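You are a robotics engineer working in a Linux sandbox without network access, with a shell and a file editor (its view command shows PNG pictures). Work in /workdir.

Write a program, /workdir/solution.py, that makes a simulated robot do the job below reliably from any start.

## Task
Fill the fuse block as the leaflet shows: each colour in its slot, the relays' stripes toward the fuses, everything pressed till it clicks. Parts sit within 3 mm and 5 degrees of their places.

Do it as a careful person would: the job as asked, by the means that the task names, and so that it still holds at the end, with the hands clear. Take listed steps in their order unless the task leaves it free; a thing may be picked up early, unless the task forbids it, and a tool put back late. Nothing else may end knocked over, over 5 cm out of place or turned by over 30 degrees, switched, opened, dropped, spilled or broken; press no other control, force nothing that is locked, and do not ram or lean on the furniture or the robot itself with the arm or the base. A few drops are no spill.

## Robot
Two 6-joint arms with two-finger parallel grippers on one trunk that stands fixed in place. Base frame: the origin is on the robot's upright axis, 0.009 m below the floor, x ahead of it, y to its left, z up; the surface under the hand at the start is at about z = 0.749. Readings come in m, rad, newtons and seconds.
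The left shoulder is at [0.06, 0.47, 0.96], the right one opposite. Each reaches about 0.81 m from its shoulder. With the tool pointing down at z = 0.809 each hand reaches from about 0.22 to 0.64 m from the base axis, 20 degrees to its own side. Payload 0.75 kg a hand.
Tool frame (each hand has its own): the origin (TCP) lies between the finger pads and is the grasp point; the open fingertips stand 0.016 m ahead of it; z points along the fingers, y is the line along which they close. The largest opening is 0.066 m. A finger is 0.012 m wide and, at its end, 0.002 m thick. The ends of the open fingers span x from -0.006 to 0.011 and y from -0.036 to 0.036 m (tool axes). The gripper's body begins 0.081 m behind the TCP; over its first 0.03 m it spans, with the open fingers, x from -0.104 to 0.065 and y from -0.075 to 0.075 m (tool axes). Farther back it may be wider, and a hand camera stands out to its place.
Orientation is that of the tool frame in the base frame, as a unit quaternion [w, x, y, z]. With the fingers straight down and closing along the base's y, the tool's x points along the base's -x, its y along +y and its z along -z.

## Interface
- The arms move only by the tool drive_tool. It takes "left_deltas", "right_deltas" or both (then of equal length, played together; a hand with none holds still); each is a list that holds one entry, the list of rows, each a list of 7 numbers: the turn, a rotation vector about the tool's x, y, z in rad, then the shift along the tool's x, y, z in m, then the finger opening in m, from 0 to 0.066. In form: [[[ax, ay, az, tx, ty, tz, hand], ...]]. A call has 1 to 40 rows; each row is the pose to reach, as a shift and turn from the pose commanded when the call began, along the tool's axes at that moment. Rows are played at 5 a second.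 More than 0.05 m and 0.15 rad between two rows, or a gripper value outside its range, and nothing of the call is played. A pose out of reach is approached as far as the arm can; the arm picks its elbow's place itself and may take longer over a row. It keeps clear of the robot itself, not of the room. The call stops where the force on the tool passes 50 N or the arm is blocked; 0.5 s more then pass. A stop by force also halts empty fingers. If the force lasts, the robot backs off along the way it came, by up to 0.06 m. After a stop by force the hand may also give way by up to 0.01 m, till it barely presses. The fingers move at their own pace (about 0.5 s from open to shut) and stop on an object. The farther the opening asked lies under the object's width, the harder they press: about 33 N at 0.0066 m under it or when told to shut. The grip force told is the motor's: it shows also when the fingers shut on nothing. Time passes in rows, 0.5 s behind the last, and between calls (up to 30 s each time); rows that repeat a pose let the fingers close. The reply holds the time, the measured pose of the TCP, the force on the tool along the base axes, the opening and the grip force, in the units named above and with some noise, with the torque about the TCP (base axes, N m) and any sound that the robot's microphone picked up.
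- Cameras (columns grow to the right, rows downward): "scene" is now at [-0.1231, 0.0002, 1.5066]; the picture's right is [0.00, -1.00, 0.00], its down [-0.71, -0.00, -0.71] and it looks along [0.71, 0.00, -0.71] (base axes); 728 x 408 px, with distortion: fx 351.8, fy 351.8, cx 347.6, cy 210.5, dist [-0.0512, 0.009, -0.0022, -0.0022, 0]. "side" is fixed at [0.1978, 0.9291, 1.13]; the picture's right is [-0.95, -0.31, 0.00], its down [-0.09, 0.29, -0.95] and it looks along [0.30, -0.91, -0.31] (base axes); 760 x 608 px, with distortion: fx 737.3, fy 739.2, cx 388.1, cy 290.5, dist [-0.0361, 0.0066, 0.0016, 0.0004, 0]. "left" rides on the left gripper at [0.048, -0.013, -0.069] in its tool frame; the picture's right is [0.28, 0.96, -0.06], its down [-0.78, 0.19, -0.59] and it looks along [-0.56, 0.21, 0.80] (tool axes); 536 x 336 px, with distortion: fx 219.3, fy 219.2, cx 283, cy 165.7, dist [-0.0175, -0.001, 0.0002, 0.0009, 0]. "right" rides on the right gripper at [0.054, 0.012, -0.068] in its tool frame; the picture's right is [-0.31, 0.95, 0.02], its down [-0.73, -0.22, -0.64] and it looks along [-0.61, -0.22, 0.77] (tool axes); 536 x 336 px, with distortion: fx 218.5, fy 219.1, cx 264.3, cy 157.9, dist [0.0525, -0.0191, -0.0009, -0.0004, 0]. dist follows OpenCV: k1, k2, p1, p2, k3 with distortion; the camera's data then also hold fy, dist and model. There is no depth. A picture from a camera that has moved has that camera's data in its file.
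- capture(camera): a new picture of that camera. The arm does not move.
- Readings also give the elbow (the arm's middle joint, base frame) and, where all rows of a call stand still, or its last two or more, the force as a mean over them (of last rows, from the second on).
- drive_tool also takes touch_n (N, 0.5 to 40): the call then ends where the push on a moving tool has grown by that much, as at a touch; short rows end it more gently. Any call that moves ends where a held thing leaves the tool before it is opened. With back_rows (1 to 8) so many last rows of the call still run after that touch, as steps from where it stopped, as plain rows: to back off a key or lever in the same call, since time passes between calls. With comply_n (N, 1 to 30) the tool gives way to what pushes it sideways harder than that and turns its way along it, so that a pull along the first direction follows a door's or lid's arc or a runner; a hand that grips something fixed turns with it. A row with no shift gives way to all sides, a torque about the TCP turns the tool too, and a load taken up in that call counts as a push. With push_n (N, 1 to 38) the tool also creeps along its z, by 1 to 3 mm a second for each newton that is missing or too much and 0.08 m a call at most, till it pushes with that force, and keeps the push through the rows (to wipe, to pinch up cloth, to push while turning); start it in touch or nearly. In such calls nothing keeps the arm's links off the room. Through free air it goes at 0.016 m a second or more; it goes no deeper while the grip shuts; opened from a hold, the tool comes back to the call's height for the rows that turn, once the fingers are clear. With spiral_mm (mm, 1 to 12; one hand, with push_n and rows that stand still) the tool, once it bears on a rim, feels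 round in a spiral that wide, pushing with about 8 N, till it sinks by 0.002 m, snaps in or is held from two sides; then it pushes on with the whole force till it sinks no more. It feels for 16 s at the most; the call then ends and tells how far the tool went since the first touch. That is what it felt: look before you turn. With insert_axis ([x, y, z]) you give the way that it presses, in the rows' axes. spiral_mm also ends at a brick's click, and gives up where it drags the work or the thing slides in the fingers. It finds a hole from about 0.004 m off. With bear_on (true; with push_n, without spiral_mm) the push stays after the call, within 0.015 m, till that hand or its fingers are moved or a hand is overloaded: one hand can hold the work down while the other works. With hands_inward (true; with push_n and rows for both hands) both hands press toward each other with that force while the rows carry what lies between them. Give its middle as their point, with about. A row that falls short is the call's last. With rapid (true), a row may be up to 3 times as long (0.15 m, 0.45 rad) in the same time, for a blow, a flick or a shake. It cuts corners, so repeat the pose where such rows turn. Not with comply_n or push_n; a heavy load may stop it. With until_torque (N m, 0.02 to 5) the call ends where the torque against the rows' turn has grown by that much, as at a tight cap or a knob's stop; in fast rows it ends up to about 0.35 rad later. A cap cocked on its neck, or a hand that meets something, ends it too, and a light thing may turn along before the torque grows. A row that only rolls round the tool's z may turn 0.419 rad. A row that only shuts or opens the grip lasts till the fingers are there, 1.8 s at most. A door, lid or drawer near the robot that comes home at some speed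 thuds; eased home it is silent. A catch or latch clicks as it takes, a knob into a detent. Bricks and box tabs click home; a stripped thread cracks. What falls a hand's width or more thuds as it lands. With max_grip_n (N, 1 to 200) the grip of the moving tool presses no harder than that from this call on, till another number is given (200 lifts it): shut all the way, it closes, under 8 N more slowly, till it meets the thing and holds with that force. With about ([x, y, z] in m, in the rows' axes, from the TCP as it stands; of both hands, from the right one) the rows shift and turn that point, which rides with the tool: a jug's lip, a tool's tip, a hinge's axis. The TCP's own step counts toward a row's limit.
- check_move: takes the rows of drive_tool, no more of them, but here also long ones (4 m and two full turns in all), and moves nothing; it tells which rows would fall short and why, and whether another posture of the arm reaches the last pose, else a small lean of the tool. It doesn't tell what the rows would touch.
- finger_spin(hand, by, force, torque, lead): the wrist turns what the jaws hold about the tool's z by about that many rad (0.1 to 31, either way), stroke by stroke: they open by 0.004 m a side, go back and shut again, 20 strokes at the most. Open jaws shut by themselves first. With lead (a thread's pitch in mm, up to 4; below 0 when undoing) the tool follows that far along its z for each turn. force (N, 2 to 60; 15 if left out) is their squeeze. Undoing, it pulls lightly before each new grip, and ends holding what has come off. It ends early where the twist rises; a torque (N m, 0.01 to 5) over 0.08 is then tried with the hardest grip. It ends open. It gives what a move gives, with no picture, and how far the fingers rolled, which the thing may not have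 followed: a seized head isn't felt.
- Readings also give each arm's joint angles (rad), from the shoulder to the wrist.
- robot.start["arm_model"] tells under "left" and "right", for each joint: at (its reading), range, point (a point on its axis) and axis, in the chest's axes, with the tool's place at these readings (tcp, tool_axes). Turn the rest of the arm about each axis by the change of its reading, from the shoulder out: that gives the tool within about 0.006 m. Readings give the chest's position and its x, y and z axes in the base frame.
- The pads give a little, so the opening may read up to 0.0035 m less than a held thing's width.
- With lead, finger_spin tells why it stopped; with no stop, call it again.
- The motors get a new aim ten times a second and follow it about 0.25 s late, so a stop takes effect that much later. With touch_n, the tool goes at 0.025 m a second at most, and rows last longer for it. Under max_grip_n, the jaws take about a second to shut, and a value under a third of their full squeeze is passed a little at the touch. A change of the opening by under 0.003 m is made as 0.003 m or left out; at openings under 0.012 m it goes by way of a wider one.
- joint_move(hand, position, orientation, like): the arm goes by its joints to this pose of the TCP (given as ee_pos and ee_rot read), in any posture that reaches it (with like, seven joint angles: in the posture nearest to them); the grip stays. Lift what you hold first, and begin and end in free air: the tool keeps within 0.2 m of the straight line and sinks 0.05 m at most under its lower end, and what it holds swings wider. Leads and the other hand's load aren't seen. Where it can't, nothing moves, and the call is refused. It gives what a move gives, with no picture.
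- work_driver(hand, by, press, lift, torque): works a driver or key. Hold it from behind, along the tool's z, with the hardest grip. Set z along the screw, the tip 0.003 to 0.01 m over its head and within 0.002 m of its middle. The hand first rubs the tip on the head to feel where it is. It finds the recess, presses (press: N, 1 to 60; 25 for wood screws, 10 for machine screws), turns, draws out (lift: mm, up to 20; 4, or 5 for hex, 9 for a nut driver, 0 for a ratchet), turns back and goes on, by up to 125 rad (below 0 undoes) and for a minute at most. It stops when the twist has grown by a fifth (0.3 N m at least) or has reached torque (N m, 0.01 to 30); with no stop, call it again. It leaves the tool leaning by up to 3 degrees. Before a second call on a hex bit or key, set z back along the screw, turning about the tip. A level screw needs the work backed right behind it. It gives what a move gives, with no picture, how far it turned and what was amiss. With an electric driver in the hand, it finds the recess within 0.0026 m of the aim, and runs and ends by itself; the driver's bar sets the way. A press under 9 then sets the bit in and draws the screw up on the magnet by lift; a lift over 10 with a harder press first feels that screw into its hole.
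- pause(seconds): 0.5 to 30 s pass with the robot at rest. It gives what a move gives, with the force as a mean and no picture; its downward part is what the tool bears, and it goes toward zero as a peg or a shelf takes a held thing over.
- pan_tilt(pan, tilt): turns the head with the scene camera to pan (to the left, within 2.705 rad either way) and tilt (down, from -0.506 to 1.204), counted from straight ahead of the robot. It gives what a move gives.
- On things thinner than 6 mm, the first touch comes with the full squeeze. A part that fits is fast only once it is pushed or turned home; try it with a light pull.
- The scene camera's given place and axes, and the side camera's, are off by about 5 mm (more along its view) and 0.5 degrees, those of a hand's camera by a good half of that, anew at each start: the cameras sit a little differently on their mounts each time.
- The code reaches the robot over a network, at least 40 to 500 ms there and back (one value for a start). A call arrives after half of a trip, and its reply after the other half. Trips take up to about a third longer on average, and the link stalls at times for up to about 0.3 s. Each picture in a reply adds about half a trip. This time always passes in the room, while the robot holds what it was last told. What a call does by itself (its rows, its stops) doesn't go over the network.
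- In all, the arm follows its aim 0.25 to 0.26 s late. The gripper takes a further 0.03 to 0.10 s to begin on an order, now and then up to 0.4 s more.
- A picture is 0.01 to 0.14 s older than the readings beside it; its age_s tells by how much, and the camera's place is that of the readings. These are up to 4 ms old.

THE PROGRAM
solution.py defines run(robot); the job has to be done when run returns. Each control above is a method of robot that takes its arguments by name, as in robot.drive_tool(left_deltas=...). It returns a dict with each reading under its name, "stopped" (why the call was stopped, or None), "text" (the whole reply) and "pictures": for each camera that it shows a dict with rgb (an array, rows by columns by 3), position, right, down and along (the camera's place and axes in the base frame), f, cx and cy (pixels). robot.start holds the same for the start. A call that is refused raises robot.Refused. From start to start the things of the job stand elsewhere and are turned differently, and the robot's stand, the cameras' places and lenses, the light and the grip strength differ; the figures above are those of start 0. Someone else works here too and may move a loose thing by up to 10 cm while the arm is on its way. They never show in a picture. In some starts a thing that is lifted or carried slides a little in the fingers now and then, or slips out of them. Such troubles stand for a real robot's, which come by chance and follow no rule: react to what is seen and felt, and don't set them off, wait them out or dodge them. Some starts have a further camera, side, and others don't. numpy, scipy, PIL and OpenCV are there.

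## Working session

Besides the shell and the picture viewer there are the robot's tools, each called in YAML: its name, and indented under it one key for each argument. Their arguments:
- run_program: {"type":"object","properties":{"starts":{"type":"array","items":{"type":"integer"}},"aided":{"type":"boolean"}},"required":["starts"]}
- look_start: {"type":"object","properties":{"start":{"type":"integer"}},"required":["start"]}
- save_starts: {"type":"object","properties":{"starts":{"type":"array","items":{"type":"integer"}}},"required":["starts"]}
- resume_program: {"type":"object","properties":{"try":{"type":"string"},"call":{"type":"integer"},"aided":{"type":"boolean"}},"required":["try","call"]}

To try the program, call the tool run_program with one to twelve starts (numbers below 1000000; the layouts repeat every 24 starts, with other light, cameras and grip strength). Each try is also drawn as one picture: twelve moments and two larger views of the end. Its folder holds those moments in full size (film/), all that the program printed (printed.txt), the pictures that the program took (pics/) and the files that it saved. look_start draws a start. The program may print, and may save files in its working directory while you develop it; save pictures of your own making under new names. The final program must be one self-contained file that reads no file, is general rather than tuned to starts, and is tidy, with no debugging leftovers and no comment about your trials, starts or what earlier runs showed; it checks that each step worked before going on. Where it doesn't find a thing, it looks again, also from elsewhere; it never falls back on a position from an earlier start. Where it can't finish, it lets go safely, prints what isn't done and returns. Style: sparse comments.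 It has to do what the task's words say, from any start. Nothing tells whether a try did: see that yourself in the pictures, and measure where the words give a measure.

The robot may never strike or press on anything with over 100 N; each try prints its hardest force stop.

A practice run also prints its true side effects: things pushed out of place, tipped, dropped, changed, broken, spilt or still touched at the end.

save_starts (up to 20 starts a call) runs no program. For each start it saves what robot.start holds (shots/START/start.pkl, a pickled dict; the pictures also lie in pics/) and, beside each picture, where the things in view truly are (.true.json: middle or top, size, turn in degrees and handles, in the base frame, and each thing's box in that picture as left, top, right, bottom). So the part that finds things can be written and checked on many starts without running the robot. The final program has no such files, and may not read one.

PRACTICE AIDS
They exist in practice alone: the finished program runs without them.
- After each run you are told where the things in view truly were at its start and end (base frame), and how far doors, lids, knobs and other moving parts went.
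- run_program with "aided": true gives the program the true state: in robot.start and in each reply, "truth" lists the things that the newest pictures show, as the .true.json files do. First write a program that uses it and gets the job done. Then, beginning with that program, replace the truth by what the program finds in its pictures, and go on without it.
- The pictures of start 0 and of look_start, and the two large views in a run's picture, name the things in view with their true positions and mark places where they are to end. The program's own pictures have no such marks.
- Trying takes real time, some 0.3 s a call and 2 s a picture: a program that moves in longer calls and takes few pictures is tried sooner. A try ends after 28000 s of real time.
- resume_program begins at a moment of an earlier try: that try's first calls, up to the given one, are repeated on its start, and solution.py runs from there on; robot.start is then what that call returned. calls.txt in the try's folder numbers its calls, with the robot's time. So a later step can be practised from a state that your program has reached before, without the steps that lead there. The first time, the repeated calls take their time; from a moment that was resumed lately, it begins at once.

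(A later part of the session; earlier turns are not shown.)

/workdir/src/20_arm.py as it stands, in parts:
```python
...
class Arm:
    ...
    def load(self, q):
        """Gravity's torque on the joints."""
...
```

```bash
cd /workdir; ls; ls src runs; cat src/10_geometry.py src/20_arm.py
```

```text
lib0.py
mont.py
obs.pkl
obs2.pkl
old
pics
runs
shots
solution.py
src
st.py
start0
state0.py
t1.py
t2.py
t3.py
t4.py
t5.py
t6.py
t7.py
t8.py
v
x1.py
xh.py
runs:
003_start0
004_start0
005_start1
005_start14
005_start19
005_start34
006_start0
007_start0

src:
10_geometry.py
20_arm.py
30_block.py
40_rig.py
dbg.py
"""Fills the fuse block as its leaflet shows."""
import itertools

import cv2
import numpy as np
from PIL import Image, ImageDraw, ImageFont
from scipy import ndimage
from scipy.optimize import least_squares, linear_sum_assignment
from scipy.spatial.transform import Rotation

UP = np.array([0., 0., 1.])
DEG = np.pi / 180


# ---------------------------------------------------------------- geometry

def rot_x(a):
    c, s = np.cos(a), np.sin(a)
    return np.array([[1, 0, 0], [0, c, -s], [0, s, c]])


def rot_y(a):
    c, s = np.cos(a), np.sin(a)
    return np.array([[c, 0, s], [0, 1, 0], [-s, 0, c]])


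def rot_z(a):
    c, s = np.cos(a), np.sin(a)
    return np.array([[c, -s, 0], [s, c, 0], [0, 0, 1]])


def rot(vector):
    return cv2.Rodrigues(np.array(vector, float))[0]


def turn_of(R):
    return Rotation.from_matrix(R).as_rotvec()


def pose(R=np.eye(3), p=(0, 0, 0)):
    T = np.eye(4)
    T[:3, :3], T[:3, 3] = R, p
    return T


def inv(T):
    return pose(T[:3, :3].T, -T[:3, :3].T @ T[:3, 3])


def nudge(x):
    return pose(rot(x[3:6]), x[:3])


def gap(A, B):
    """The nudge that takes pose A to pose B."""
    D = inv(A) @ B
    return np.r_[D[:3, 3], turn_of(D[:3, :3])]


def shifted(T, by):
    return pose(T[:3, :3], T[:3, 3] + by)


def apply(T, points):
    return np.asarray(points) @ T[:3, :3].T + T[:3, 3]


def norm(v):
    return np.linalg.norm(v, axis=-1)


def unit(v):
    return v / (norm(v)[..., None] + 1e-12)


def wrap(a):
    return (a + np.pi) % (2 * np.pi) - np.pi


def heading(v):
    return np.arctan2(v[1], v[0])


def box(centre, half):
    return np.array(list(itertools.product((-1, 1), repeat=3))) * half + centre


def jacobian(f, n, step=1e-5):
    f0 = f(np.zeros(n))
    return f0, np.stack([(f(e) - f0) / step for e in np.eye(n) * step], -1)


class View:
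    """A picture with its camera's lens and pose."""
    _rays = {}

    def __init__(self, picture):
        self.rgb = np.ascontiguousarray(picture["rgb"])
        self.size = self.rgb.shape[:2]
        self.f = np.array([picture["f"], picture.get("fy", picture["f"])])
        self.c = np.array([picture["cx"], picture["cy"]]) - 0.5
        self.dist = np.array(picture.get("dist", np.zeros(5)), float)
        u, _, v = np.linalg.svd(np.array([picture["right"], picture["down"], picture["along"]]).T)
        self.given = pose(u @ v, picture["position"])
        self.T = self.given
        self.hidden = np.zeros(self.size, np.uint8)

    def project(self, points, T=None):
        T = self.T if T is None else T
        c = (np.asarray(points) - T[:3, 3]) @ T[:3, :3]
        z = np.maximum(c[..., 2], 2e-3)
        x, y = c[..., 0] / z, c[..., 1] / z
        k1, k2, p1, p2 = self.dist[:4]
        r = np.minimum(x * x + y * y, 3.5)
        xs, ys = np.clip(x, -2, 2), np.clip(y, -2, 2)
        g = 1 + k1 * r + k2 * r * r
        return np.stack([x * g + 2 * p1 * xs * ys + p2 * (r + 2 * xs * xs),
                         y * g + p1 * (r + 2 * ys * ys) + 2 * p2 * xs * ys], -1) * self.f + self.c

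    def ray(self, pixels):
        """Directions in the camera's axes."""
        n = (np.asarray(pixels, float) - self.c) / self.f
        n = cv2.undistortPointsIter(n.reshape(-1, 1, 2), np.eye(3), self.dist, None, None,
                                    (3, 20, 1e-8)).reshape(n.shape)
        return np.concatenate([n, np.ones(n.shape[:-1] + (1,))], -1)

    def fine_rays(self):
        key = (*self.f, *self.c)
        if key not in self._rays:
            v, u = (np.mgrid[:2 * self.size[0], :2 * self.size[1]] - 0.5) / 2
            self._rays[key] = self.ray(np.stack([u, v], -1)).astype(np.float32)
        return self._rays[key]

    def at_height(self, pixels, z):
        d = self.ray(pixels) @ self.T[:3, :3].T
        return self.T[:3, 3] + d * ((z - self.T[2, 3]) / d[..., 2:])

    def cover(self, mask, points, T=None, value=1):
        """Paints the outline of a convex body."""
        T = self.T if T is None else T
        if ((points - T[:3, 3]) @ T[:3, 2]).max() > 0.005:
            hull = cv2.convexHull(np.clip(self.project(points, T), -3e4, 3e4).astype(np.float32))
            cv2.fillConvexPoly(mask, np.round(hull * 8).astype(np.int32), value, shift=3)

    def shows(self, pixels):
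        return sample(self.hidden, pixels, 1, cv2.INTER_NEAREST) == 0


def sample(image, pixels, outside=None, mode=cv2.INTER_LINEAR):
    pixels = np.asarray(pixels, np.float32)
    flat = pixels.reshape(-1, 2)
    n = len(flat)
    grid = np.pad(flat, ((0, -n % 256), (0, 0))).reshape(-1, 256, 2)
    border = cv2.BORDER_REPLICATE if outside is None else cv2.BORDER_CONSTANT
    out = cv2.remap(image, grid, None, mode, borderMode=border, borderValue=outside or 0)
    return out.reshape((-1,) + image.shape[2:])[:n].reshape(pixels.shape[:-1] + image.shape[2:])


# ---------------------------------------------------------------- the arms

UPPER_ARM, FOREARM, HAND = np.hypot(0.3, 0.05955), 0.3, 0.1997
ELBOW_BEND = np.arctan2(0.05955, 0.3)
TOOL_AXES = np.array([[0, 0, 1.], [0, 1, 0], [-1, 0, 0]])
JOINTS = [0, 1, 3, 4, 5, 6]
TICK = 2 * np.pi / 4096
OPEN = 0.066
# Spread of an arm's unknown errors: joint zeros, camera mount, base, elbow axis, wrist axis.
ARM_SPREAD = np.r_[[0.014] * 3, [0.04] * 3, [0.003] * 3, [0.005] * 3,
                   [0.0025] * 3, [0.003] * 2, [0.002] * 4]
SAG = np.array([0, 2.0, 2.0, 8, 7, 0]) * 1e-3
STICK = np.array([5, 4.9, 5.5, 4.5, 3.8, 5.5]) * 1e-3
STICK_PER_LOAD = np.array([0, 0.9, 0.9, 0, 0, 0]) * 1e-3


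class Trouble(Exception):
    """A step did not work."""


class Arm:
    """Kinematics and motion; makes up for the joints' sag and friction."""

    def __init__(self, robot, name):
        self.robot, self.name = robot, name
        self.side = -1 if name == "left" else 1
        model = robot.start["arm_model"][name]
        self.shoulder = np.array(model["point"][1]) + robot.start["chest position"]
        self.low, self.high = np.array(model["range"])[JOINTS].T
        self.error = np.zeros(len(ARM_SPREAD))
        self.lag = np.zeros((2, 6))
        self.way = np.zeros(6)
        self.grip = OPEN
        self.read(robot.start)
        self.aim = None
        self.mount = inv(self.nominal(self.q)) @ View(robot.start["pictures"][name]).given

    def chain(self, q, error=None):
        """The joints' points and axes, and the tool's pose."""
        s, o, R = self.side, self.shoulder, np.eye(3)
        if error is not None:
            q, o, R = q + error[:6], o + error[12:15], rot([*error[15:17], 0])
        R = R @ rot_z(s * q[0])
        axes = [s * UP, R[:, 1], R[:, 1]]
        elbow = o + R @ rot_y(q[1] + ELBOW_BEND)[:, 2] * UPPER_ARM
        R = R @ rot_y(q[1] + q[2] - np.pi / 2)
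        if error is not None:
            R = R @ rot_z(error[17])
        wrist = elbow + R[:, 0] * FOREARM
        axes.append(s * R[:, 0])
        R = R @ rot_x(s * q[3])
        if error is not None:
            R = R @ rot_z(error[18])
        axes.append(R[:, 1])
        R = R @ rot_y(q[4]) @ rot_x(s * q[5])
        axes.append(s * R[:, 0])
        tool = pose(R @ TOOL_AXES, wrist + R[:, 0] * HAND)
        if error is not None:
            tool[:3, 3] += (elbow - o) * error[19] + (wrist - elbow) * error[20]
        return np.array([o, o, elbow, wrist, wrist, wrist]), np.array(axes), tool

    def nominal(self, q):
        return self.chain(q)[2]

    def tool(self, q=None, error=None):
        return self.chain(self.q if q is None else q, self.error if error is None else error)[2]

    def eye(self, error=None):
        """The camera's pose in the tool frame."""
        return self.mount @ nudge((self.error if error is None else error)[6:12])

    def rates(self, q, point=None):
        """Speed of a point on the tool, and the tool's spin, for each joint."""
        points, axes, tool = self.chain(q)
        return np.r_[np.cross(axes, (tool[:3, 3] if point is None else point) - points).T, axes.T]

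    def load(self, q):
        """Gravity's torque on the joints."""
        p, axes, tool = self.chain(q)
        torque = np.zeros(6)
        for mass, centre, n in ((1.156, p[1] + 0.68 * (p[2] - p[1]), 2), (1.42, p[2] + 0.6 * (p[3] - p[2]), 3),
                                (0.8, p[3] + 0.095 * tool[:3, 2] - 0.019 * tool[:3, 0], 6)):
            lever = centre - p[:n]
            torque[:n] += 9.81 * mass * (lever[:, 0] * axes[:n, 1] - lever[:, 1] * axes[:n, 0])
        return torque

    def _inverse(self, T):
        w = T[:3, 3] - T[:3, 2] * HAND - self.shoulder
        d = norm(w)
        if not 0.1 < d < UPPER_ARM + FOREARM:
            return None
        a, b = UPPER_ARM, FOREARM
        q1 = np.arctan2(np.hypot(w[0], w[1]), w[2]) - np.arccos((a * a + d * d - b * b) / (2 * a * d)) - ELBOW_BEND
        q2 = np.pi - np.arccos((a * a + b * b - d * d) / (2 * a * b)) + ELBOW_BEND
        M = (rot_z(heading(w)) @ rot_y(q1 + q2 - np.pi / 2)).T @ T[:3, :3] @ TOOL_AXES.T
        return np.array([self.side * heading(w), q1, q2, self.side * np.arctan2(M[1, 0], -M[2, 0]),
                         np.arccos(np.clip(M[0, 0], -1, 1)), self.side * np.arctan2(M[0, 1], M[0, 2])])

    def slack(self, q):
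        """How far a posture is from the joints' ends, a straight elbow and a straight wrist (rad)."""
        return min((q - self.low).min(), (self.high - q).min(), (q[2] - ELBOW_BEND - 0.1) / 2, q[4] - 0.12)

    def solve(self, T, rounds=2):
        """The joint readings at which the tool truly is at T, or None."""
        aim = shifted(T, -self.error[12:15])
        for i in range(rounds + 1):
            q = self._inverse(aim)
            if q is None:
                return None
            q -= self.error[:6]
            if i < rounds:
                aim = aim @ inv(self.tool(q)) @ T
        return q if self.slack(q) > 0.02 else None

    def read(self, reply):
        n = self.name
        q = np.array(reply[n + "_joint angles"])[JOINTS]
        J = self.rates(q)[:3]
        miss = reply[n + "_ee_pos"] - self.nominal(q)[:3, 3]
        self.q = q + J.T @ np.linalg.solve(J @ J.T + 0.05 * np.eye(3), miss)
        self.width = reply[n + "_gripper_width"]

    def command(self, q, way):
        """What to ask of the motors so that joints moving this way come to rest at q."""
        load = self.load(q)
        learnt = np.where(way > 0, self.lag[0], self.lag[1]) * abs(way)
        return q - SAG * load + way * (STICK + STICK_PER_LOAD * abs(load)) + learnt

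    def restart(self, q=None):
        """A joint move, after which the commanded posture is known."""
        q = self.command(self.q if q is None else q, np.zeros(6))
        T = self.nominal(q)
        x, y, z, w = Rotation.from_matrix(T[:3, :3]).as_quat().tolist()
        self.read(self.robot.joint_move(hand=self.name, position=T[:3, 3].tolist(), orientation=[w, x, y, z],
                                        like=np.insert(q, 2, 0).tolist()))
        self.aim, self.way = q, np.zeros(6)

    def send(self, aims, **options):
        """Plays commanded postures; returns the reply."""
        if self.aim is None:
            self.restart()
        reply = None
        for i in range(0, len(aims), 40):
            start = self.nominal(self.aim)
            poses = [self.nominal(q) for q in aims[i:i + 40]]
            steps = np.array([gap(a, b) for a, b in zip([start] + poses, poses)])
            if norm(steps[:, :3]).max() > 0.048 or norm(steps[:, 3:]).max() > 0.14:
                options["rapid"] = True
            rows = [np.roll(gap(start, T), 3).tolist() + [float(self.grip)] for T in poses]
            reply = self.robot.drive_tool(**{self.name + "_deltas": [rows]}, **options)
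            self.read(reply)
            self.aim = aims[i:i + 40][-1]
            if reply["stopped"] or "out of reach" in reply["text"]:
                self.aim = None
                break
        return reply

    def follow(self, path, **options):
        aims, q = [], self.q
        for target in path:
            moved = abs(target - q) > 0.55 * TICK
            self.way = np.where(moved, np.sign(target - q), self.way * 0.6)
            q = np.where(moved, target, q)
            aims.append(self.command(target, self.way))
        return self.send(aims, **options)

    def settle(self, q, tolerance=0.0006, rounds=4):
        goal = self.nominal(q)
        for _ in range(rounds):
            miss = gap(self.nominal(self.q), goal)
            if self.aim is None or norm(miss[:3]) < tolerance and norm(miss[3:]) < 12 * tolerance:
                return
            for row, way in enumerate((1, -1)):
                self.lag[row] += np.where(self.way == way, np.clip(0.8 * (q - self.q), -0.004, 0.004), 0)
            self.lag = np.clip(self.lag, -0.006, 0.006)
            self.follow([q])

    def line(self, T, step=0.012, **options):
        """Moves the tool straight to T; returns the posture aimed at."""
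        start = self.tool()
        x = gap(start, T)
        n = int(np.ceil(max(norm(x[:3]), norm(x[3:]) * 0.15) / step * 1.5)) + 1
        path = [self.solve(start @ nudge(x * np.sin(np.pi / 2 * (i + 1) / n))) for i in range(n)]
        if path[-1] is None:
            raise Trouble("out of reach")
        self.reply = self.follow([q for q in path if q is not None], **options)
        return path[-1]

    def swing(self, postures, pace=1.0):
        """Moves by the joints through these postures."""
        knots = np.array([self.q] + list(postures))
        cost = [max(abs(b - a).max() / 0.3, norm(self.rates(a)[3:] @ (b - a)) / 0.3, norm(self.rates(b)[3:] @ (b - a)) / 0.3,
                    norm(self.rates(a)[:3] @ (b - a)) / 0.07, norm(self.rates(b)[:3] @ (b - a)) / 0.07, 1e-6) / pace
                for a, b in zip(knots, knots[1:])]
        at = np.r_[0, np.cumsum(cost)]
        n = int(np.ceil(at[-1] + 2))
        speed = np.minimum(1, np.minimum(np.arange(1, n + 1) / 2, (np.arange(n, 0, -1) - 0.7) / 2.5))
        times = np.cumsum(speed) / speed.sum() * at[-1]
        self.reply = self.follow(list(np.array([np.interp(times, at, k) for k in knots.T]).T))

    def jaws(self, opening, **options):
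        self.grip = opening
        if self.aim is None:
            self.restart()
        return self.send([self.aim], **options)


def tool_turn(direction, tilt, camera_on_top=True):
    """Fingers leaning from straight down toward a direction."""
    flip = np.diag([1., -1, -1]) if camera_on_top else np.diag([-1., 1, -1])
    return rot_z(direction) @ rot_y(-tilt) @ flip
```

```bash
cd /workdir; cat src/30_block.py src/40_rig.py src/dbg.py xh.py x1.py lib0.py mont.py st.py
```

```text
# ---------------------------------------------------------------- the block

BLOCK_HEIGHT = 0.050
BLOCK_HALF = np.array([0.14, 0.067])
SEATS = np.array([((c - 2.5) * 0.045, y, 0) for y in (0.0411, -0.0052, -0.0411) for c in range(6)])
LABELS = "FAN HORN PUMP START LAMPS FLASH 60A 30A 40A 20A 50A 30A 20A 50A 20A 60A 40A".split()
PRINT_STEP = 0.00025
PRINT_CORNER = np.array([-0.15, -0.075])


def draw_print():
    """The print on the block's top, and its patches (x, y, half width, half height)."""
    X, Y = np.meshgrid(*(np.arange(c, -c, PRINT_STEP) for c in PRINT_CORNER))
    shade, patches = np.full(X.shape, 0.4, np.float32), []
    font = ImageFont.load_default(60)

    def paint(x, y, w, h, grey):
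        a = np.clip((w / 2 - abs(X - x)) / PRINT_STEP + 0.5, 0, 1) * np.clip((h / 2 - abs(Y - y)) / PRINT_STEP + 0.5, 0, 1)
        shade[:] += a * (grey - shade)

    for i, ((x, y, _), label) in enumerate(zip(SEATS, LABELS)):
        w, h = (0.0313, 0.0313) if i < 6 else (0.0323, 0.0123)
        paint(x, y, w, h, 0.7)
        paint(x, y, w - 0.0012, h - 0.0012, 0.56)
        if i < 5:
            slots = [(0, 8.7, 7.2, 2.2), (-8.3, 1, 2.2, 7.2), (8.3, 1, 2.2, 7.2), (0, -7.9, 2.2, 7.2)]
        elif i == 5:
            slots = [(-5.9, 0, 2.2, 7.2), (5.9, 0, 2.2, 7.2)]
        else:
            slots = [(-7.9, 0, 9.4, 2.2), (7.9, 0, 9.4, 2.2)]
        for a, b, sw, sh in np.array(slots) / 1000:
            paint(x + a, y + b, sw + 0.002, sh + 0.002, 0.62)
            paint(x + a, y + b, sw, sh, 0.25)
        patches.append((x, y, w / 2 + 0.003, h / 2 + 0.0015))

        width = (0.0176, 0.0256, 0.026, 0.0292, 0.029, 0.0284, 0.0156)[min(i, 6)]
        centre = np.array([x - 0.0004 * (i > 5), y - h / 2 - 0.0055])
        canvas = Image.new("L", (300, 90))
        ImageDraw.Draw(canvas).text((10, 5), label, 255, font, stroke_width=2)
        size = round(width / PRINT_STEP), round(0.0062 / PRINT_STEP)
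        word = cv2.resize(np.array(canvas.crop(canvas.getbbox())), size, interpolation=cv2.INTER_AREA)[::-1]
        u, v = np.round((centre - PRINT_CORNER) / PRINT_STEP - (np.array(size) - 1) / 2).astype(int)
        shade[v:v + size[1], u:u + size[0]] += 0.42 / 255 * word
        patches.append((centre[0], centre[1] - 0.0003, width / 2 + 0.003, 0.0048))
    return shade, np.array(patches)


PRINT, PATCHES = draw_print()


def peak(score):
    """The highest point of a score map, between its cells, or None at its rim."""
    v, u = np.unravel_index(score.argmax(), score.shape)
    if not (0 < v < score.shape[0] - 1 and 0 < u < score.shape[1] - 1):
        return None
    n = score[v - 1:v + 2, u - 1:u + 2].astype(float)
    twist = (n[2, 2] + n[0, 0] - n[0, 2] - n[2, 0]) / 4
    curve = -np.array([[n[1, 0] + n[1, 2] - 2 * n[1, 1], twist], [twist, n[0, 1] + n[2, 1] - 2 * n[1, 1]]])
    if np.linalg.eigvalsh(curve)[0] < 1e-3:
        return None
    return np.array([u, v]) + np.clip(np.linalg.solve(curve, [n[1, 2] - n[1, 0], n[2, 1] - n[0, 1]]) / 2, -1, 1)


def match_print(view, T, bodies, reach, least):
    """Finds the print's patches near where a camera at T (block frame) would see them."""
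    d = view.fine_rays() @ T[:3, :3].T.astype(np.float32)
    where = (T[:2, 3] - PRINT_CORNER - T[2, 3] * d[..., :2] / np.minimum(d[..., 2:], -1e-3)) / PRINT_STEP
    soft = cv2.GaussianBlur(PRINT, (0, 0), max(0.5, T[2, 3] / view.f[0] / PRINT_STEP / 4))
    drawn = cv2.remap(soft, where.astype(np.float32), None, cv2.INTER_LINEAR, borderMode=cv2.BORDER_REPLICATE)
    drawn = cv2.GaussianBlur(cv2.resize(drawn, view.size[::-1], interpolation=cv2.INTER_AREA), (0, 0), 0.8)
    grey = cv2.GaussianBlur(view.rgb.astype(np.float32).mean(2), (0, 0), 0.5)
    grey = cv2.copyMakeBorder(grey, *[reach] * 4, cv2.BORDER_REPLICATE)
    hidden = view.hidden.copy()
    for body in bodies:
        view.cover(hidden, body, T)
    hidden[[0, -1]] = hidden[:, [0, -1]] = 1
    clear = 1 - cv2.dilate(hidden, np.ones((5, 5), np.uint8))
    found = []
    for x, y, a, b in PATCHES:
        corners = np.array([[x - a, y - b, 0], [x + a, y - b, 0], [x + a, y + b, 0], [x - a, y + b, 0]])
        if ((corners - T[:3, 3]) @ T[:3, 2]).min() < 0.01:
            continue
        mask = np.zeros(view.size, np.uint8)
        view.cover(mask, corners, T)
        mask &= clear
        if cv2.countNonZero(mask) < max(40, 0.55 * cv2.contourArea(view.project(corners, T).astype(np.float32))):
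            continue
        u, v, w, h = cv2.boundingRect(mask)
        score = cv2.matchTemplate(grey[v:v + h + 2 * reach, u:u + w + 2 * reach], drawn[v:v + h, u:u + w],
                                  cv2.TM_CCOEFF_NORMED, mask=mask[v:v + h, u:u + w].astype(np.float32))
        score = np.nan_to_num(score, posinf=0, neginf=0)
        score[score > 1.001] = 0
        best = peak(score)
        if best is not None and score.max() > least:
            found.append((x, y, 0, *(view.project([x, y, 0], T) + best - reach)))
    return np.array(found).reshape(-1, 5)


def track_block(view, guess, bodies=(), reaches=(20, 5, 3)):
    """The camera's pose in the block's frame, how sure it is, and the number of patches that agree."""
    T = guess
    for reach in reaches:
        found = match_print(view, T, bodies, reach, 0.6 if reach > 10 else 0.72)
        if reach > 10 and len(found):
            flow = found[:, 3:] - view.project(found[:, :3], T)
            alike = norm(flow[:, None] - flow) < 8
            found = found[alike[alike.sum(1).argmax()]]
        if len(found) < 3:
            return None

        def misses(x, T=T, found=found):
            return np.r_[(view.project(found[:, :3], T @ nudge(x)) - found[:, 3:]).ravel() / 0.25,
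                         gap(guess, T @ nudge(x)) / ([0.03] * 3 + [0.1] * 3)]

        fit = least_squares(misses, np.zeros(6), loss="cauchy", f_scale=reach / 2, x_scale=[0.001] * 3 + [0.01] * 3)
        T = T @ nudge(fit.x)
    good = found[norm(view.project(found[:, :3], T) - found[:, 3:]) < 0.7]
    if len(good) < 3:
        return None
    J = jacobian(lambda x: view.project(good[:, :3], T @ nudge(x)).ravel() / 0.25, 6)[1]
    return T, np.linalg.inv(J.T @ J + np.eye(6)), len(good)


class Rig:
    """The arms, the cameras and the block, with one filter over all their errors."""

    def __init__(self, robot):
        self.robot = robot
        self.arms = [Arm(robot, "left"), Arm(robot, "right")]
        n = len(ARM_SPREAD)
        self.state = np.zeros(10 + 2 * n)
        self.doubt = np.diag(np.r_[0.1, 0.1, 0.02, 0.5, [0.005, 0.005, 0.01] + [0.01] * 3, ARM_SPREAD, ARM_SPREAD] ** 2)
        self.share = {arm: slice(10 + i * n, 10 + (i + 1) * n) for i, arm in enumerate(self.arms)}
        for arm in self.arms:
            arm.error = self.state[self.share[arm]]

    def block(self, state=None):
        state = self.state if state is None else state
        return pose(rot_z(state[3]), state[:3])

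    def camera(self, view, state=None):
        state = self.state if state is None else state
        if view.arm is None:
            return view.given @ nudge(state[4:10])
        error = state[self.share[view.arm]]
        return view.arm.tool(view.q, error) @ view.arm.eye(error)

    def snap(self, arm=None):
        name = arm.name if arm else "scene"
        view = View(self.robot.capture(camera=name)["pictures"][name])
        view.arm, view.q = arm, arm and arm.q
        view.T = self.camera(view)
        return view

    def learn(self, misses, noise, gate=np.inf):
        """A Kalman step on misses(state), which should be zero; False if they are too unlikely."""
        state = self.state.copy()
        for _ in range(2):
            r, H = jacobian(lambda x: misses(state + x), len(state))
            r = r + H @ (self.state - state)
            spread = H @ self.doubt @ H.T + noise
            gain = np.linalg.solve(spread, H @ self.doubt).T
            state = self.state - gain @ r
        self.surprise = r @ np.linalg.solve(spread, r)
        if self.surprise > gate:
            return False
        self.state[:] = state
        self.doubt -= gain @ H @ self.doubt
        self.doubt = (self.doubt + self.doubt.T) / 2
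        return True

    def see_block(self, view, bodies=()):
        seen = track_block(view, inv(self.block()) @ view.T, bodies)
        if seen is None:
            return 0
        T, noise, count = seen
        noise = noise + np.diag([0.0003] * 3 + [0.0015] * 3) ** 2
        self.doubt[[0, 1, 3], [0, 1, 3]] += np.array([0.0002, 0.0002, 0.001]) ** 2
        self.learn(lambda s: gap(self.block(s) @ T, self.camera(view, s)), noise)
        view.T = self.camera(view)
        return count


import pickle, time, traceback
np.set_printoptions(precision=4, suppress=True, linewidth=170)
LOG = []
class Spy:
    def __init__(s, robot):
        s.r = robot; s.start = robot.start; s.Refused = robot.Refused; s.truth = robot.start.get('truth'); s.n = 0; s.last=dict(robot.start)
    def __getattr__(s, name):
        def f(**kw):
            r = getattr(s.r, name)(**kw); s.n += 1
            s.truth = r.get('truth', s.truth); s.last.update(r)
            odd = [l for l in r['text'].split('\n') if not l.startswith(('time_s', 'left_', 'right_', 'chest', 'head', 'taken')) and 'joints allow' not in l]
            if odd or r.get('stopped'): print('   #', s.n, name, r.get('stopped'), odd)
            LOG.append((name, kw, r))
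            return r
        return f
def near(robot, p):
    t = min(robot.truth, key=lambda t: norm(np.array(t['centre']) - p) + (t['name']=='fuse block'))
    return t
def mm(v): return (np.asarray(v) * 1e3).round(1)
def run(robot):
    live=robot.start
    robot=Spy(robot); robot.start={**pickle.load(open('/workdir/shots/0/start.pkl','rb')),**{k:v for k,v in live.items() if k!='pictures'}}
    try: main(robot)
    except Exception: print(traceback.format_exc())
    finally: pickle.dump(LOG,open('log.pkl','wb'))
def main(robot):
    rig=Rig(robot); L,R=rig.arms; rig.state[:]=STATE; a=R; a.grip=0; G=np.array([0,0,.009])
    B=rig.block(); Rm=tool_turn(rig.state[3]+np.pi/2,40*DEG)
    def show(tag,k):
        rig.snap(a); t=near(robot,a.tool()[:3,3])
        print(robot.n,robot.last['time_s'],tag,'tool',mm(apply(inv(B),apply(a.tool(),G))-SEATS[k]),'part',mm(apply(inv(B),t['centre'])-SEATS[k]),t['yaw'],t['tilt'],robot.last['right_contact_force'],a.width)
    for mode in (0,1):
      for off in [(.0025,0),(0,.002),(-.002,-.002)]:
        seat=apply(B,SEATS[10]+[*off,0]); T=pose(Rm,seat+UP*.0235-Rm@G)
        a.line(shifted(T,UP*.02),.03); a.settle(a.line(shifted(T,UP*.003)))
        a.line(shifted(T,UP*-.003),.004); show('touch',10)
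        if mode==0:
            r=a.send([a.aim]*2,push_n=10,spiral_mm=4,insert_axis=(a.nominal(a.aim)[:3,:3].T@-UP).tolist()); a.aim=None
            show('spiral',10)
            d=a.nominal(a.q)[:3,:3].T@UP
            a.read(robot.drive_tool(right_deltas=[[[0,0,0,*(d*k).tolist(),0] for k in (.01,.02,.03,.04,.05,.06)]]))
            a.restart()
        else:
            path=[a.solve(shifted(T,[r*np.cos(p),r*np.sin(p),-.006])) for r,p in zip(np.linspace(.0008,.0036,32),np.arange(32)*np.pi/4)]
            for i in range(0,32,4):
                a.follow(path[i:i+4]); p=apply(inv(B),apply(a.tool(),G))-SEATS[10]; print('    ',mm(p),mm(apply(inv(B),apply(a.tool(path[i+3]),G))-SEATS[10]))
                if p[2]<.021: break
            show('own',10)
            a.line(shifted(a.tool(),UP*.02))
    seat=apply(B,SEATS[9]+[-.0005,.0003,0]); T=pose(Rm,seat+UP*.0235-Rm@G)
    a.line(shifted(T,UP*.02),.03); a.settle(a.line(shifted(T,UP*.003)))
    for dz in (-.005,-.012,-.02,-.03,-.04,-.05,-.06):
        a.line(shifted(T,UP*dz),.02) if dz>-.015 else a.follow([a.solve(shifted(T,UP*dz))]); show(dz,9)
        if 'click' in robot.last['text']: break
    a.line(a.tool()); show('relax',9)
    a.jaws(.04); show('open',9); a.line(shifted(a.tool(),UP*.04)); show('up',9)
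for f in ('base0','kin0','cam0'): exec(open(f'/workdir/old/{f}.py').read())
import json,glob
from mont import mont
np.set_printoptions(precision=4,suppress=True,linewidth=170)
S=[0,24,1,25,2,3,4,5,6,7,8,9,34,11,12,13,14,15,16,17,18,19,20,21,22,23]
def truth(s):
    T={}
    for f in glob.glob(f'/workdir/shots/{s}/pics/*.true.json'):
        for t in json.load(open(f))['things']: T[tuple(t['centre'])]=t
    return list(T.values())
def start(s): return pickle.load(open(f'/workdir/shots/{s}/start.pkl','rb'))
exec(open('/workdir/old/trk0.py').read())
import sys,pickle,cv2,numpy as np
def mont(ims,path,cols=3,scale=1.):
    h=max(i.shape[0] for i in ims); w=max(i.shape[1] for i in ims)
    rows=(len(ims)+cols-1)//cols
    M=np.zeros((rows*h,cols*w,3),np.uint8)
    for k,i in enumerate(ims): M[k//cols*h:k//cols*h+i.shape[0],k%cols*w:k%cols*w+i.shape[1]]=i
    if scale!=1: M=cv2.resize(M,None,fx=scale,fy=scale,interpolation=cv2.INTER_CUBIC if scale>1 else cv2.INTER_AREA)
    cv2.imwrite(path,M[...,::-1])
if __name__=='__main__':
    L=pickle.load(open(sys.argv[1]+'/log.pkl','rb'))
    idx=eval(sys.argv[2]); ims=[]
    for i in idx:
        if i<len(L) and L[i][3]:
            for c,p in L[i][3].items():
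                a=p['rgb'].copy(); cv2.putText(a,f'{i} {c}',(5,15),0,.5,(255,0,255),1); ims.append(a)
    mont(ims,'v/a.png',int(sys.argv[3]),float(sys.argv[4]))
import json,glob,pickle,numpy as np
S=[0,24,1,25,2,3,4,5,6,7,8,9,34,11,12,13,14,15,16,17,18,19,20,21,22,23]
allp=[]
names=set()
for s in S:
    T={}
    for f in glob.glob(f'shots/{s}/pics/*.true.json'):
        for t in json.load(open(f))['things']:
            T[tuple(t['centre'])]=t
    d=pickle.load(open(f'shots/{s}/start.pkl','rb'))
    b=[t for t in T.values() if t['name']=='fuse block'][0]
    names|={(t['name'],tuple(t['size'])) for t in T.values()}
    P=np.array([t['centre'] for t in T.values()])
    r=np.minimum(np.hypot(P[:,0]-.06,P[:,1]-.47),np.hypot(P[:,0]-.06,P[:,1]+.47))
    sc=d['pictures']['scene']
    print(s,len(T),b['centre'],b['yaw'],b['foot_top_z'],'x',P[:,0].min(),P[:,0].max(),'y',P[:,1].min(),P[:,1].max(),'r %.2f %.2f'%(r.min(),r.max()),d['head pan, tilt'],sc['f'],np.round(sc['position'],2), 'side' in d['pictures'], sorted(t['tilt'] for t in T.values() if 3<t['tilt']<87 or t['tilt']>93))
print(sorted(names))
```

View /workdir/start0/pics/000_scene.png

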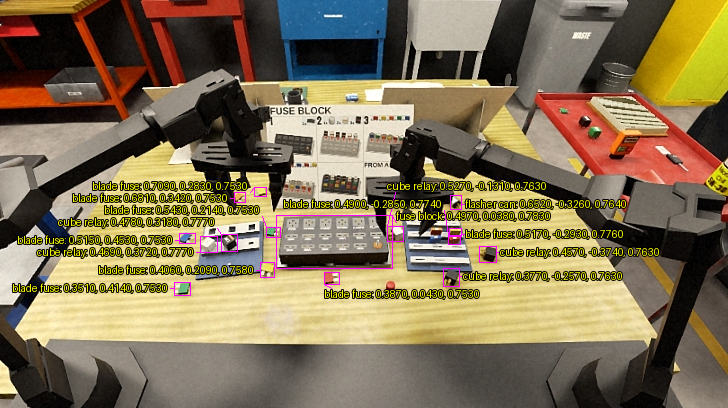

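View /workdir/start0/pics/000_side.png

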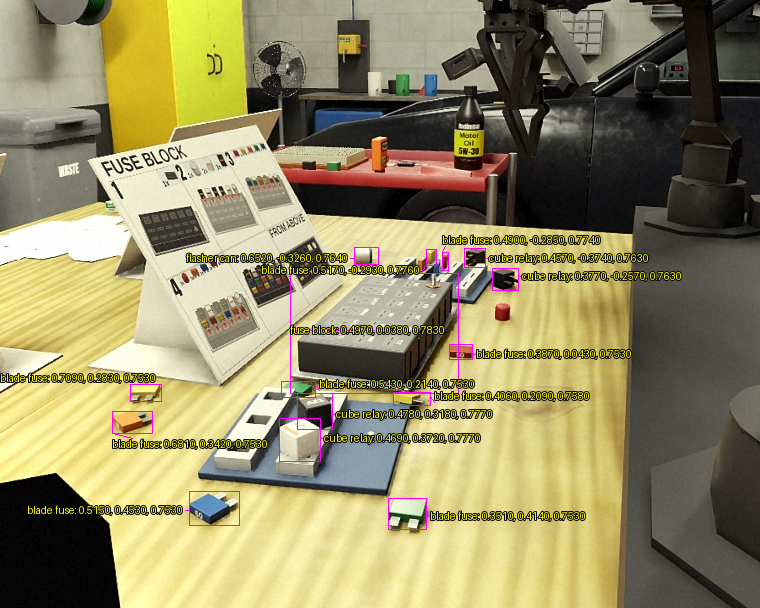

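```bash
cd /workdir; ls v old shots/0 shots/0/pics runs/006_start0 runs/004_start0 | head -150; cat shots/0/pics/000_scene.true.json | head -c 2500
```

```text
old:
base0.py
cam0.py
e1.py
e2.py
e3.py
kin0.py
trk0.py

runs/004_start0:
calls.txt
film
film.png
log.pkl
pics
printed.txt
solution.py

runs/006_start0:
calls.txt
film
film.png
log.pkl
pics
printed.txt
solution.py

shots/0:
pics
start.pkl

shots/0/pics:
000_left.json
000_left.png
000_left.true.json
000_right.json
000_right.png
000_right.true.json
000_scene.json
000_scene.png
000_scene.true.json
000_side.json
000_side.png
000_side.true.json

v:
a.png
b.png
m0.png
m1.png
m2.png
m3.png
{"time_s": 0.0, "things": [{"name": "fuse block", "centre": [0.497, 0.038, 0.783], "size": [0.3, 0.15, 0.068], "yaw": -88.0, "tilt": 0, "foot_top_z": [0.749, 0.817], "box": [276, 215, 392, 268]}, {"name": "cube relay", "centre": [0.457, -0.374, 0.763], "size": [0.028, 0.028, 0.037], "yaw": 73.0, "tilt": 90, "foot_top_z": [0.749, 0.777], "box": [479, 246, 496, 262]}, {"name": "cube relay", "centre": [0.469, 0.372, 0.777], "size": [0.028, 0.028, 0.037], "yaw": 151.0, "tilt": 0, "foot_top_z": [0.759, 0.796], "box": [200, 236, 217, 252]}, {"name": "cube relay", "centre": [0.478, 0.318, 0.777], "size": [0.028, 0.028, 0.037], "yaw": 45.0, "tilt": 0, "foot_top_z": [0.759, 0.796], "box": [221, 234, 237, 251]}, {"name": "cube relay", "centre": [0.377, -0.257, 0.763], "size": [0.028, 0.028, 0.037], "yaw": 149.0, "tilt": 90, "foot_top_z": [0.749, 0.777], "box": [443, 268, 459, 286]}, {"name": "cube relay", "centre": [0.527, -0.131, 0.763], "size": [0.028, 0.028, 0.037], "yaw": -63.0, "tilt": 90, "foot_top_z": [0.749, 0.777], "box": [387, 226, 403, 241]}, {"name": "flasher can", "centre": [0.652, -0.326, 0.764], "size": [0.03, 0.03, 0.043], "yaw":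 25.0, "tilt": 90, "foot_top_z": [0.749, 0.779], "box": [450, 195, 461, 209]}, {"name": "blade fuse", "centre": [0.515, 0.453, 0.753], "size": [0.029, 0.009, 0.034], "yaw": 159.0, "tilt": 90, "foot_top_z": [0.749, 0.758], "box": [179, 233, 195, 243]}, {"name": "blade fuse", "centre": [0.351, 0.414, 0.753], "size": [0.029, 0.009, 0.034], "yaw": 6.0, "tilt": 90, "foot_top_z": [0.749, 0.758], "box": [174, 282, 190, 295]}, {"name": "blade fuse", "centre": [0.681, 0.342, 0.753], "size": [0.029, 0.009, 0.034], "yaw": 148.0, "tilt": 90, "foot_top_z": [0.749, 0.758], "box": [234, 192, 245, 202]}, {"name": "blade fuse", "centre": [0.406, 0.209, 0.758], "size": [0.029, 0.009, 0.034], "yaw": 85.0, "tilt": 90, "foot_top_z": [0.749, 0.767], "box": [260, 262, 274, 277]}, {"name": "blade fuse", "centre": [0.387, 0.043, 0.753], "size": [0.029, 0.009, 0.034], "yaw": -170.0, "tilt": 90, "foot_top_z": [0.749, 0.758], "box": [324, 272, 339, 284]}, {"name": "blade fuse", "centre": [0.543, 0.214, 0.753], "size": [0.029, 0.009, 0.034], "yaw": 173.0, "tilt": 90, "foot_top_z": [0.749, 0.758], "box": [266, 227, 280, 237]}, {"name": "blade fuse", "centre": [0.517, -0.293, 0.776], "size": [0.029, 0.009, 0.034], "yaw": -92.0, "tilt": 0, "foot_top_z": [0.759, 0.793], "box": [449, 228, 461, 236]}, {"name": "blade fuse", "centre": [0.49, -0.285, 0.774], "si
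```

```bash
cd /workdir; python - <<'E'
import pickle
L=pickle.load(open('runs/004_start0/log.pkl','rb'))
print([(i,list(l[3])) for i,l in enumerate(L) if l[3]])
E
cat old/e2.py | head -80
```

```text
[(3, ['scene']), (5, ['scene']), (7, ['scene']), (9, ['scene']), (11, ['left']), (13, ['left']), (15, ['left']), (17, ['left']), (19, ['left']), (21, ['left']), (23, ['left']), (25, ['left']), (27, ['left']), (29, ['left']), (31, ['left']), (33, ['left']), (35, ['left']), (37, ['left']), (39, ['left']), (41, ['left']), (43, ['left']), (45, ['left']), (47, ['left']), (49, ['left']), (51, ['left']), (53, ['left']), (56, ['right']), (58, ['right']), (60, ['right']), (62, ['right']), (64, ['right']), (66, ['right']), (68, ['right']), (70, ['right']), (72, ['right']), (74, ['right']), (76, ['right']), (78, ['right']), (80, ['right']), (82, ['right']), (84, ['right']), (86, ['right']), (88, ['right']), (90, ['right']), (92, ['right']), (94, ['right']), (95, ['side']), (96, ['scene']), (103, ['right']), (110, ['right']), (117, ['right']), (124, ['right']), (131, ['right']), (138, ['right']), (140, ['right']), (141, ['side']), (143, ['right'])]
def up(hd,tl): return tool_R(np.radians(hd),np.radians(tl))
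def dn(hd,tl): return up(hd,tl)@Rz(np.pi)
def run(robot):
    R=Rob(robot); d=np.radians
    def go(h,Rm,p,snap=True):
        T=pose(Rm,p); s=ik(h,T,.03)
        if not s: print('no ik',h,p); return
        R.jmove(h,T,like=seven(s[0])); print(len(LOG),h,p,R.err(h),R.last[h+'_contact_force'],np.round(six(R.last[h+'_joint angles'])-s[0],3))
        if snap: R.snap(h)
    try:
        go('left',dn(0,0),[.3,.5,1.0],0); go('right',dn(0,0),[.3,-.5,1.0],0)
        for pan,tilt in [(0,.9),(.4,.9),(-.4,.9),(0,.7)]:
            R.call('pan_tilt',pan=pan,tilt=tilt); R.snap('scene')
        go('left',dn(-30,20),[.45,.3,.92])
        for f,hd,tl,p in [(dn,0,20,[.45,.1,.92]),(dn,0,45,[.44,.08,.88]),(dn,-45,45,[.48,.05,.87]),(dn,-90,45,[.5,.1,.87]),(dn,-90,30,[.5,.1,.84]),(dn,-30,50,[.58,.03,.92]),(dn,0,45,[.54,.06,.9]),
             (up,-10,40,[.48,.06,.97]),(up,-10,40,[.48,.1,.88]),(up,-10,40,[.5,.13,.83]),(up,-10,45,[.5,.04,.83]),(up,-10,45,[.5,.04,.9]),(up,-90,38,[.5,.1,.92]),(up,-90,38,[.5,.1,.84]),(up,-70,38,[.54,.21,.86]),(up,-70,38,[.543,.214,.81]),(up,-60,38,[.47,.34,.87]),(up,-60,38,[.47,.34,.83]),(up,-60,30,[.35,.41,.86]),(up,-60,30,[.35,.41,.80]),(up,-60,30,[.35,.41,.95])]:
            go('left',f(hd,tl),p)
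        go('left',dn(0,0),[.3,.5,1.0],0)
        go('right',dn(30,20),[.45,-.3,.92])
        for f,hd,tl,p in [(dn,0,20,[.42,-.05,.92]),(dn,0,45,[.44,-.02,.88]),(dn,45,45,[.48,-.02,.87]),(dn,90,45,[.48,-.05,.87]),(dn,30,50,[.6,-.1,.9]),
             (up,10,40,[.48,-.03,.97]),(up,10,40,[.48,-.03,.88]),(up,10,40,[.5,-.06,.85]),(up,10,40,[.527,-.14,.85]),(up,0,40,[.5,-.25,.86]),(up,0,40,[.65,-.326,.87]),(up,0,38,[.65,-.326,.82]),(up,-10,30,[.457,-.374,.87]),(up,-10,30,[.457,-.374,.82]),(up,0,30,[.377,-.257,.85]),(up,0,30,[.36,-.11,.85]),(up,0,30,[.36,-.11,.81]),(up,0,30,[.36,-.11,.95])]:
            go('right',f(hd,tl),p)
        go('right',dn(0,45),[.48,-.02,.88])
        R.snap('side');R.snap('scene')
        h='right'
        for ax in range(3):
          for sg in (1,-1):
            for i in range(6):
                T=R.cmd[h].copy(); T[ax,3]+=sg*.001; R.move(h,T); print(ax,sg,np.round(R.T(h)[:3,3]*1e3,1),R.err(h),R.last[h+'_contact_force'])
            R.snap(h)
        R.move(h,R.cmd[h],grip=0.03);R.snap(h);R.snap('side')
        R.move(h,R.cmd[h],grip=0.0);R.snap(h)
    finally: dump()
```

```bash
cd /workdir; python mont.py runs/004_start0 "[23,25,29,31,43,47,51,66,76,80,84,90]" 3 1.0
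```

```text
(no output)
```

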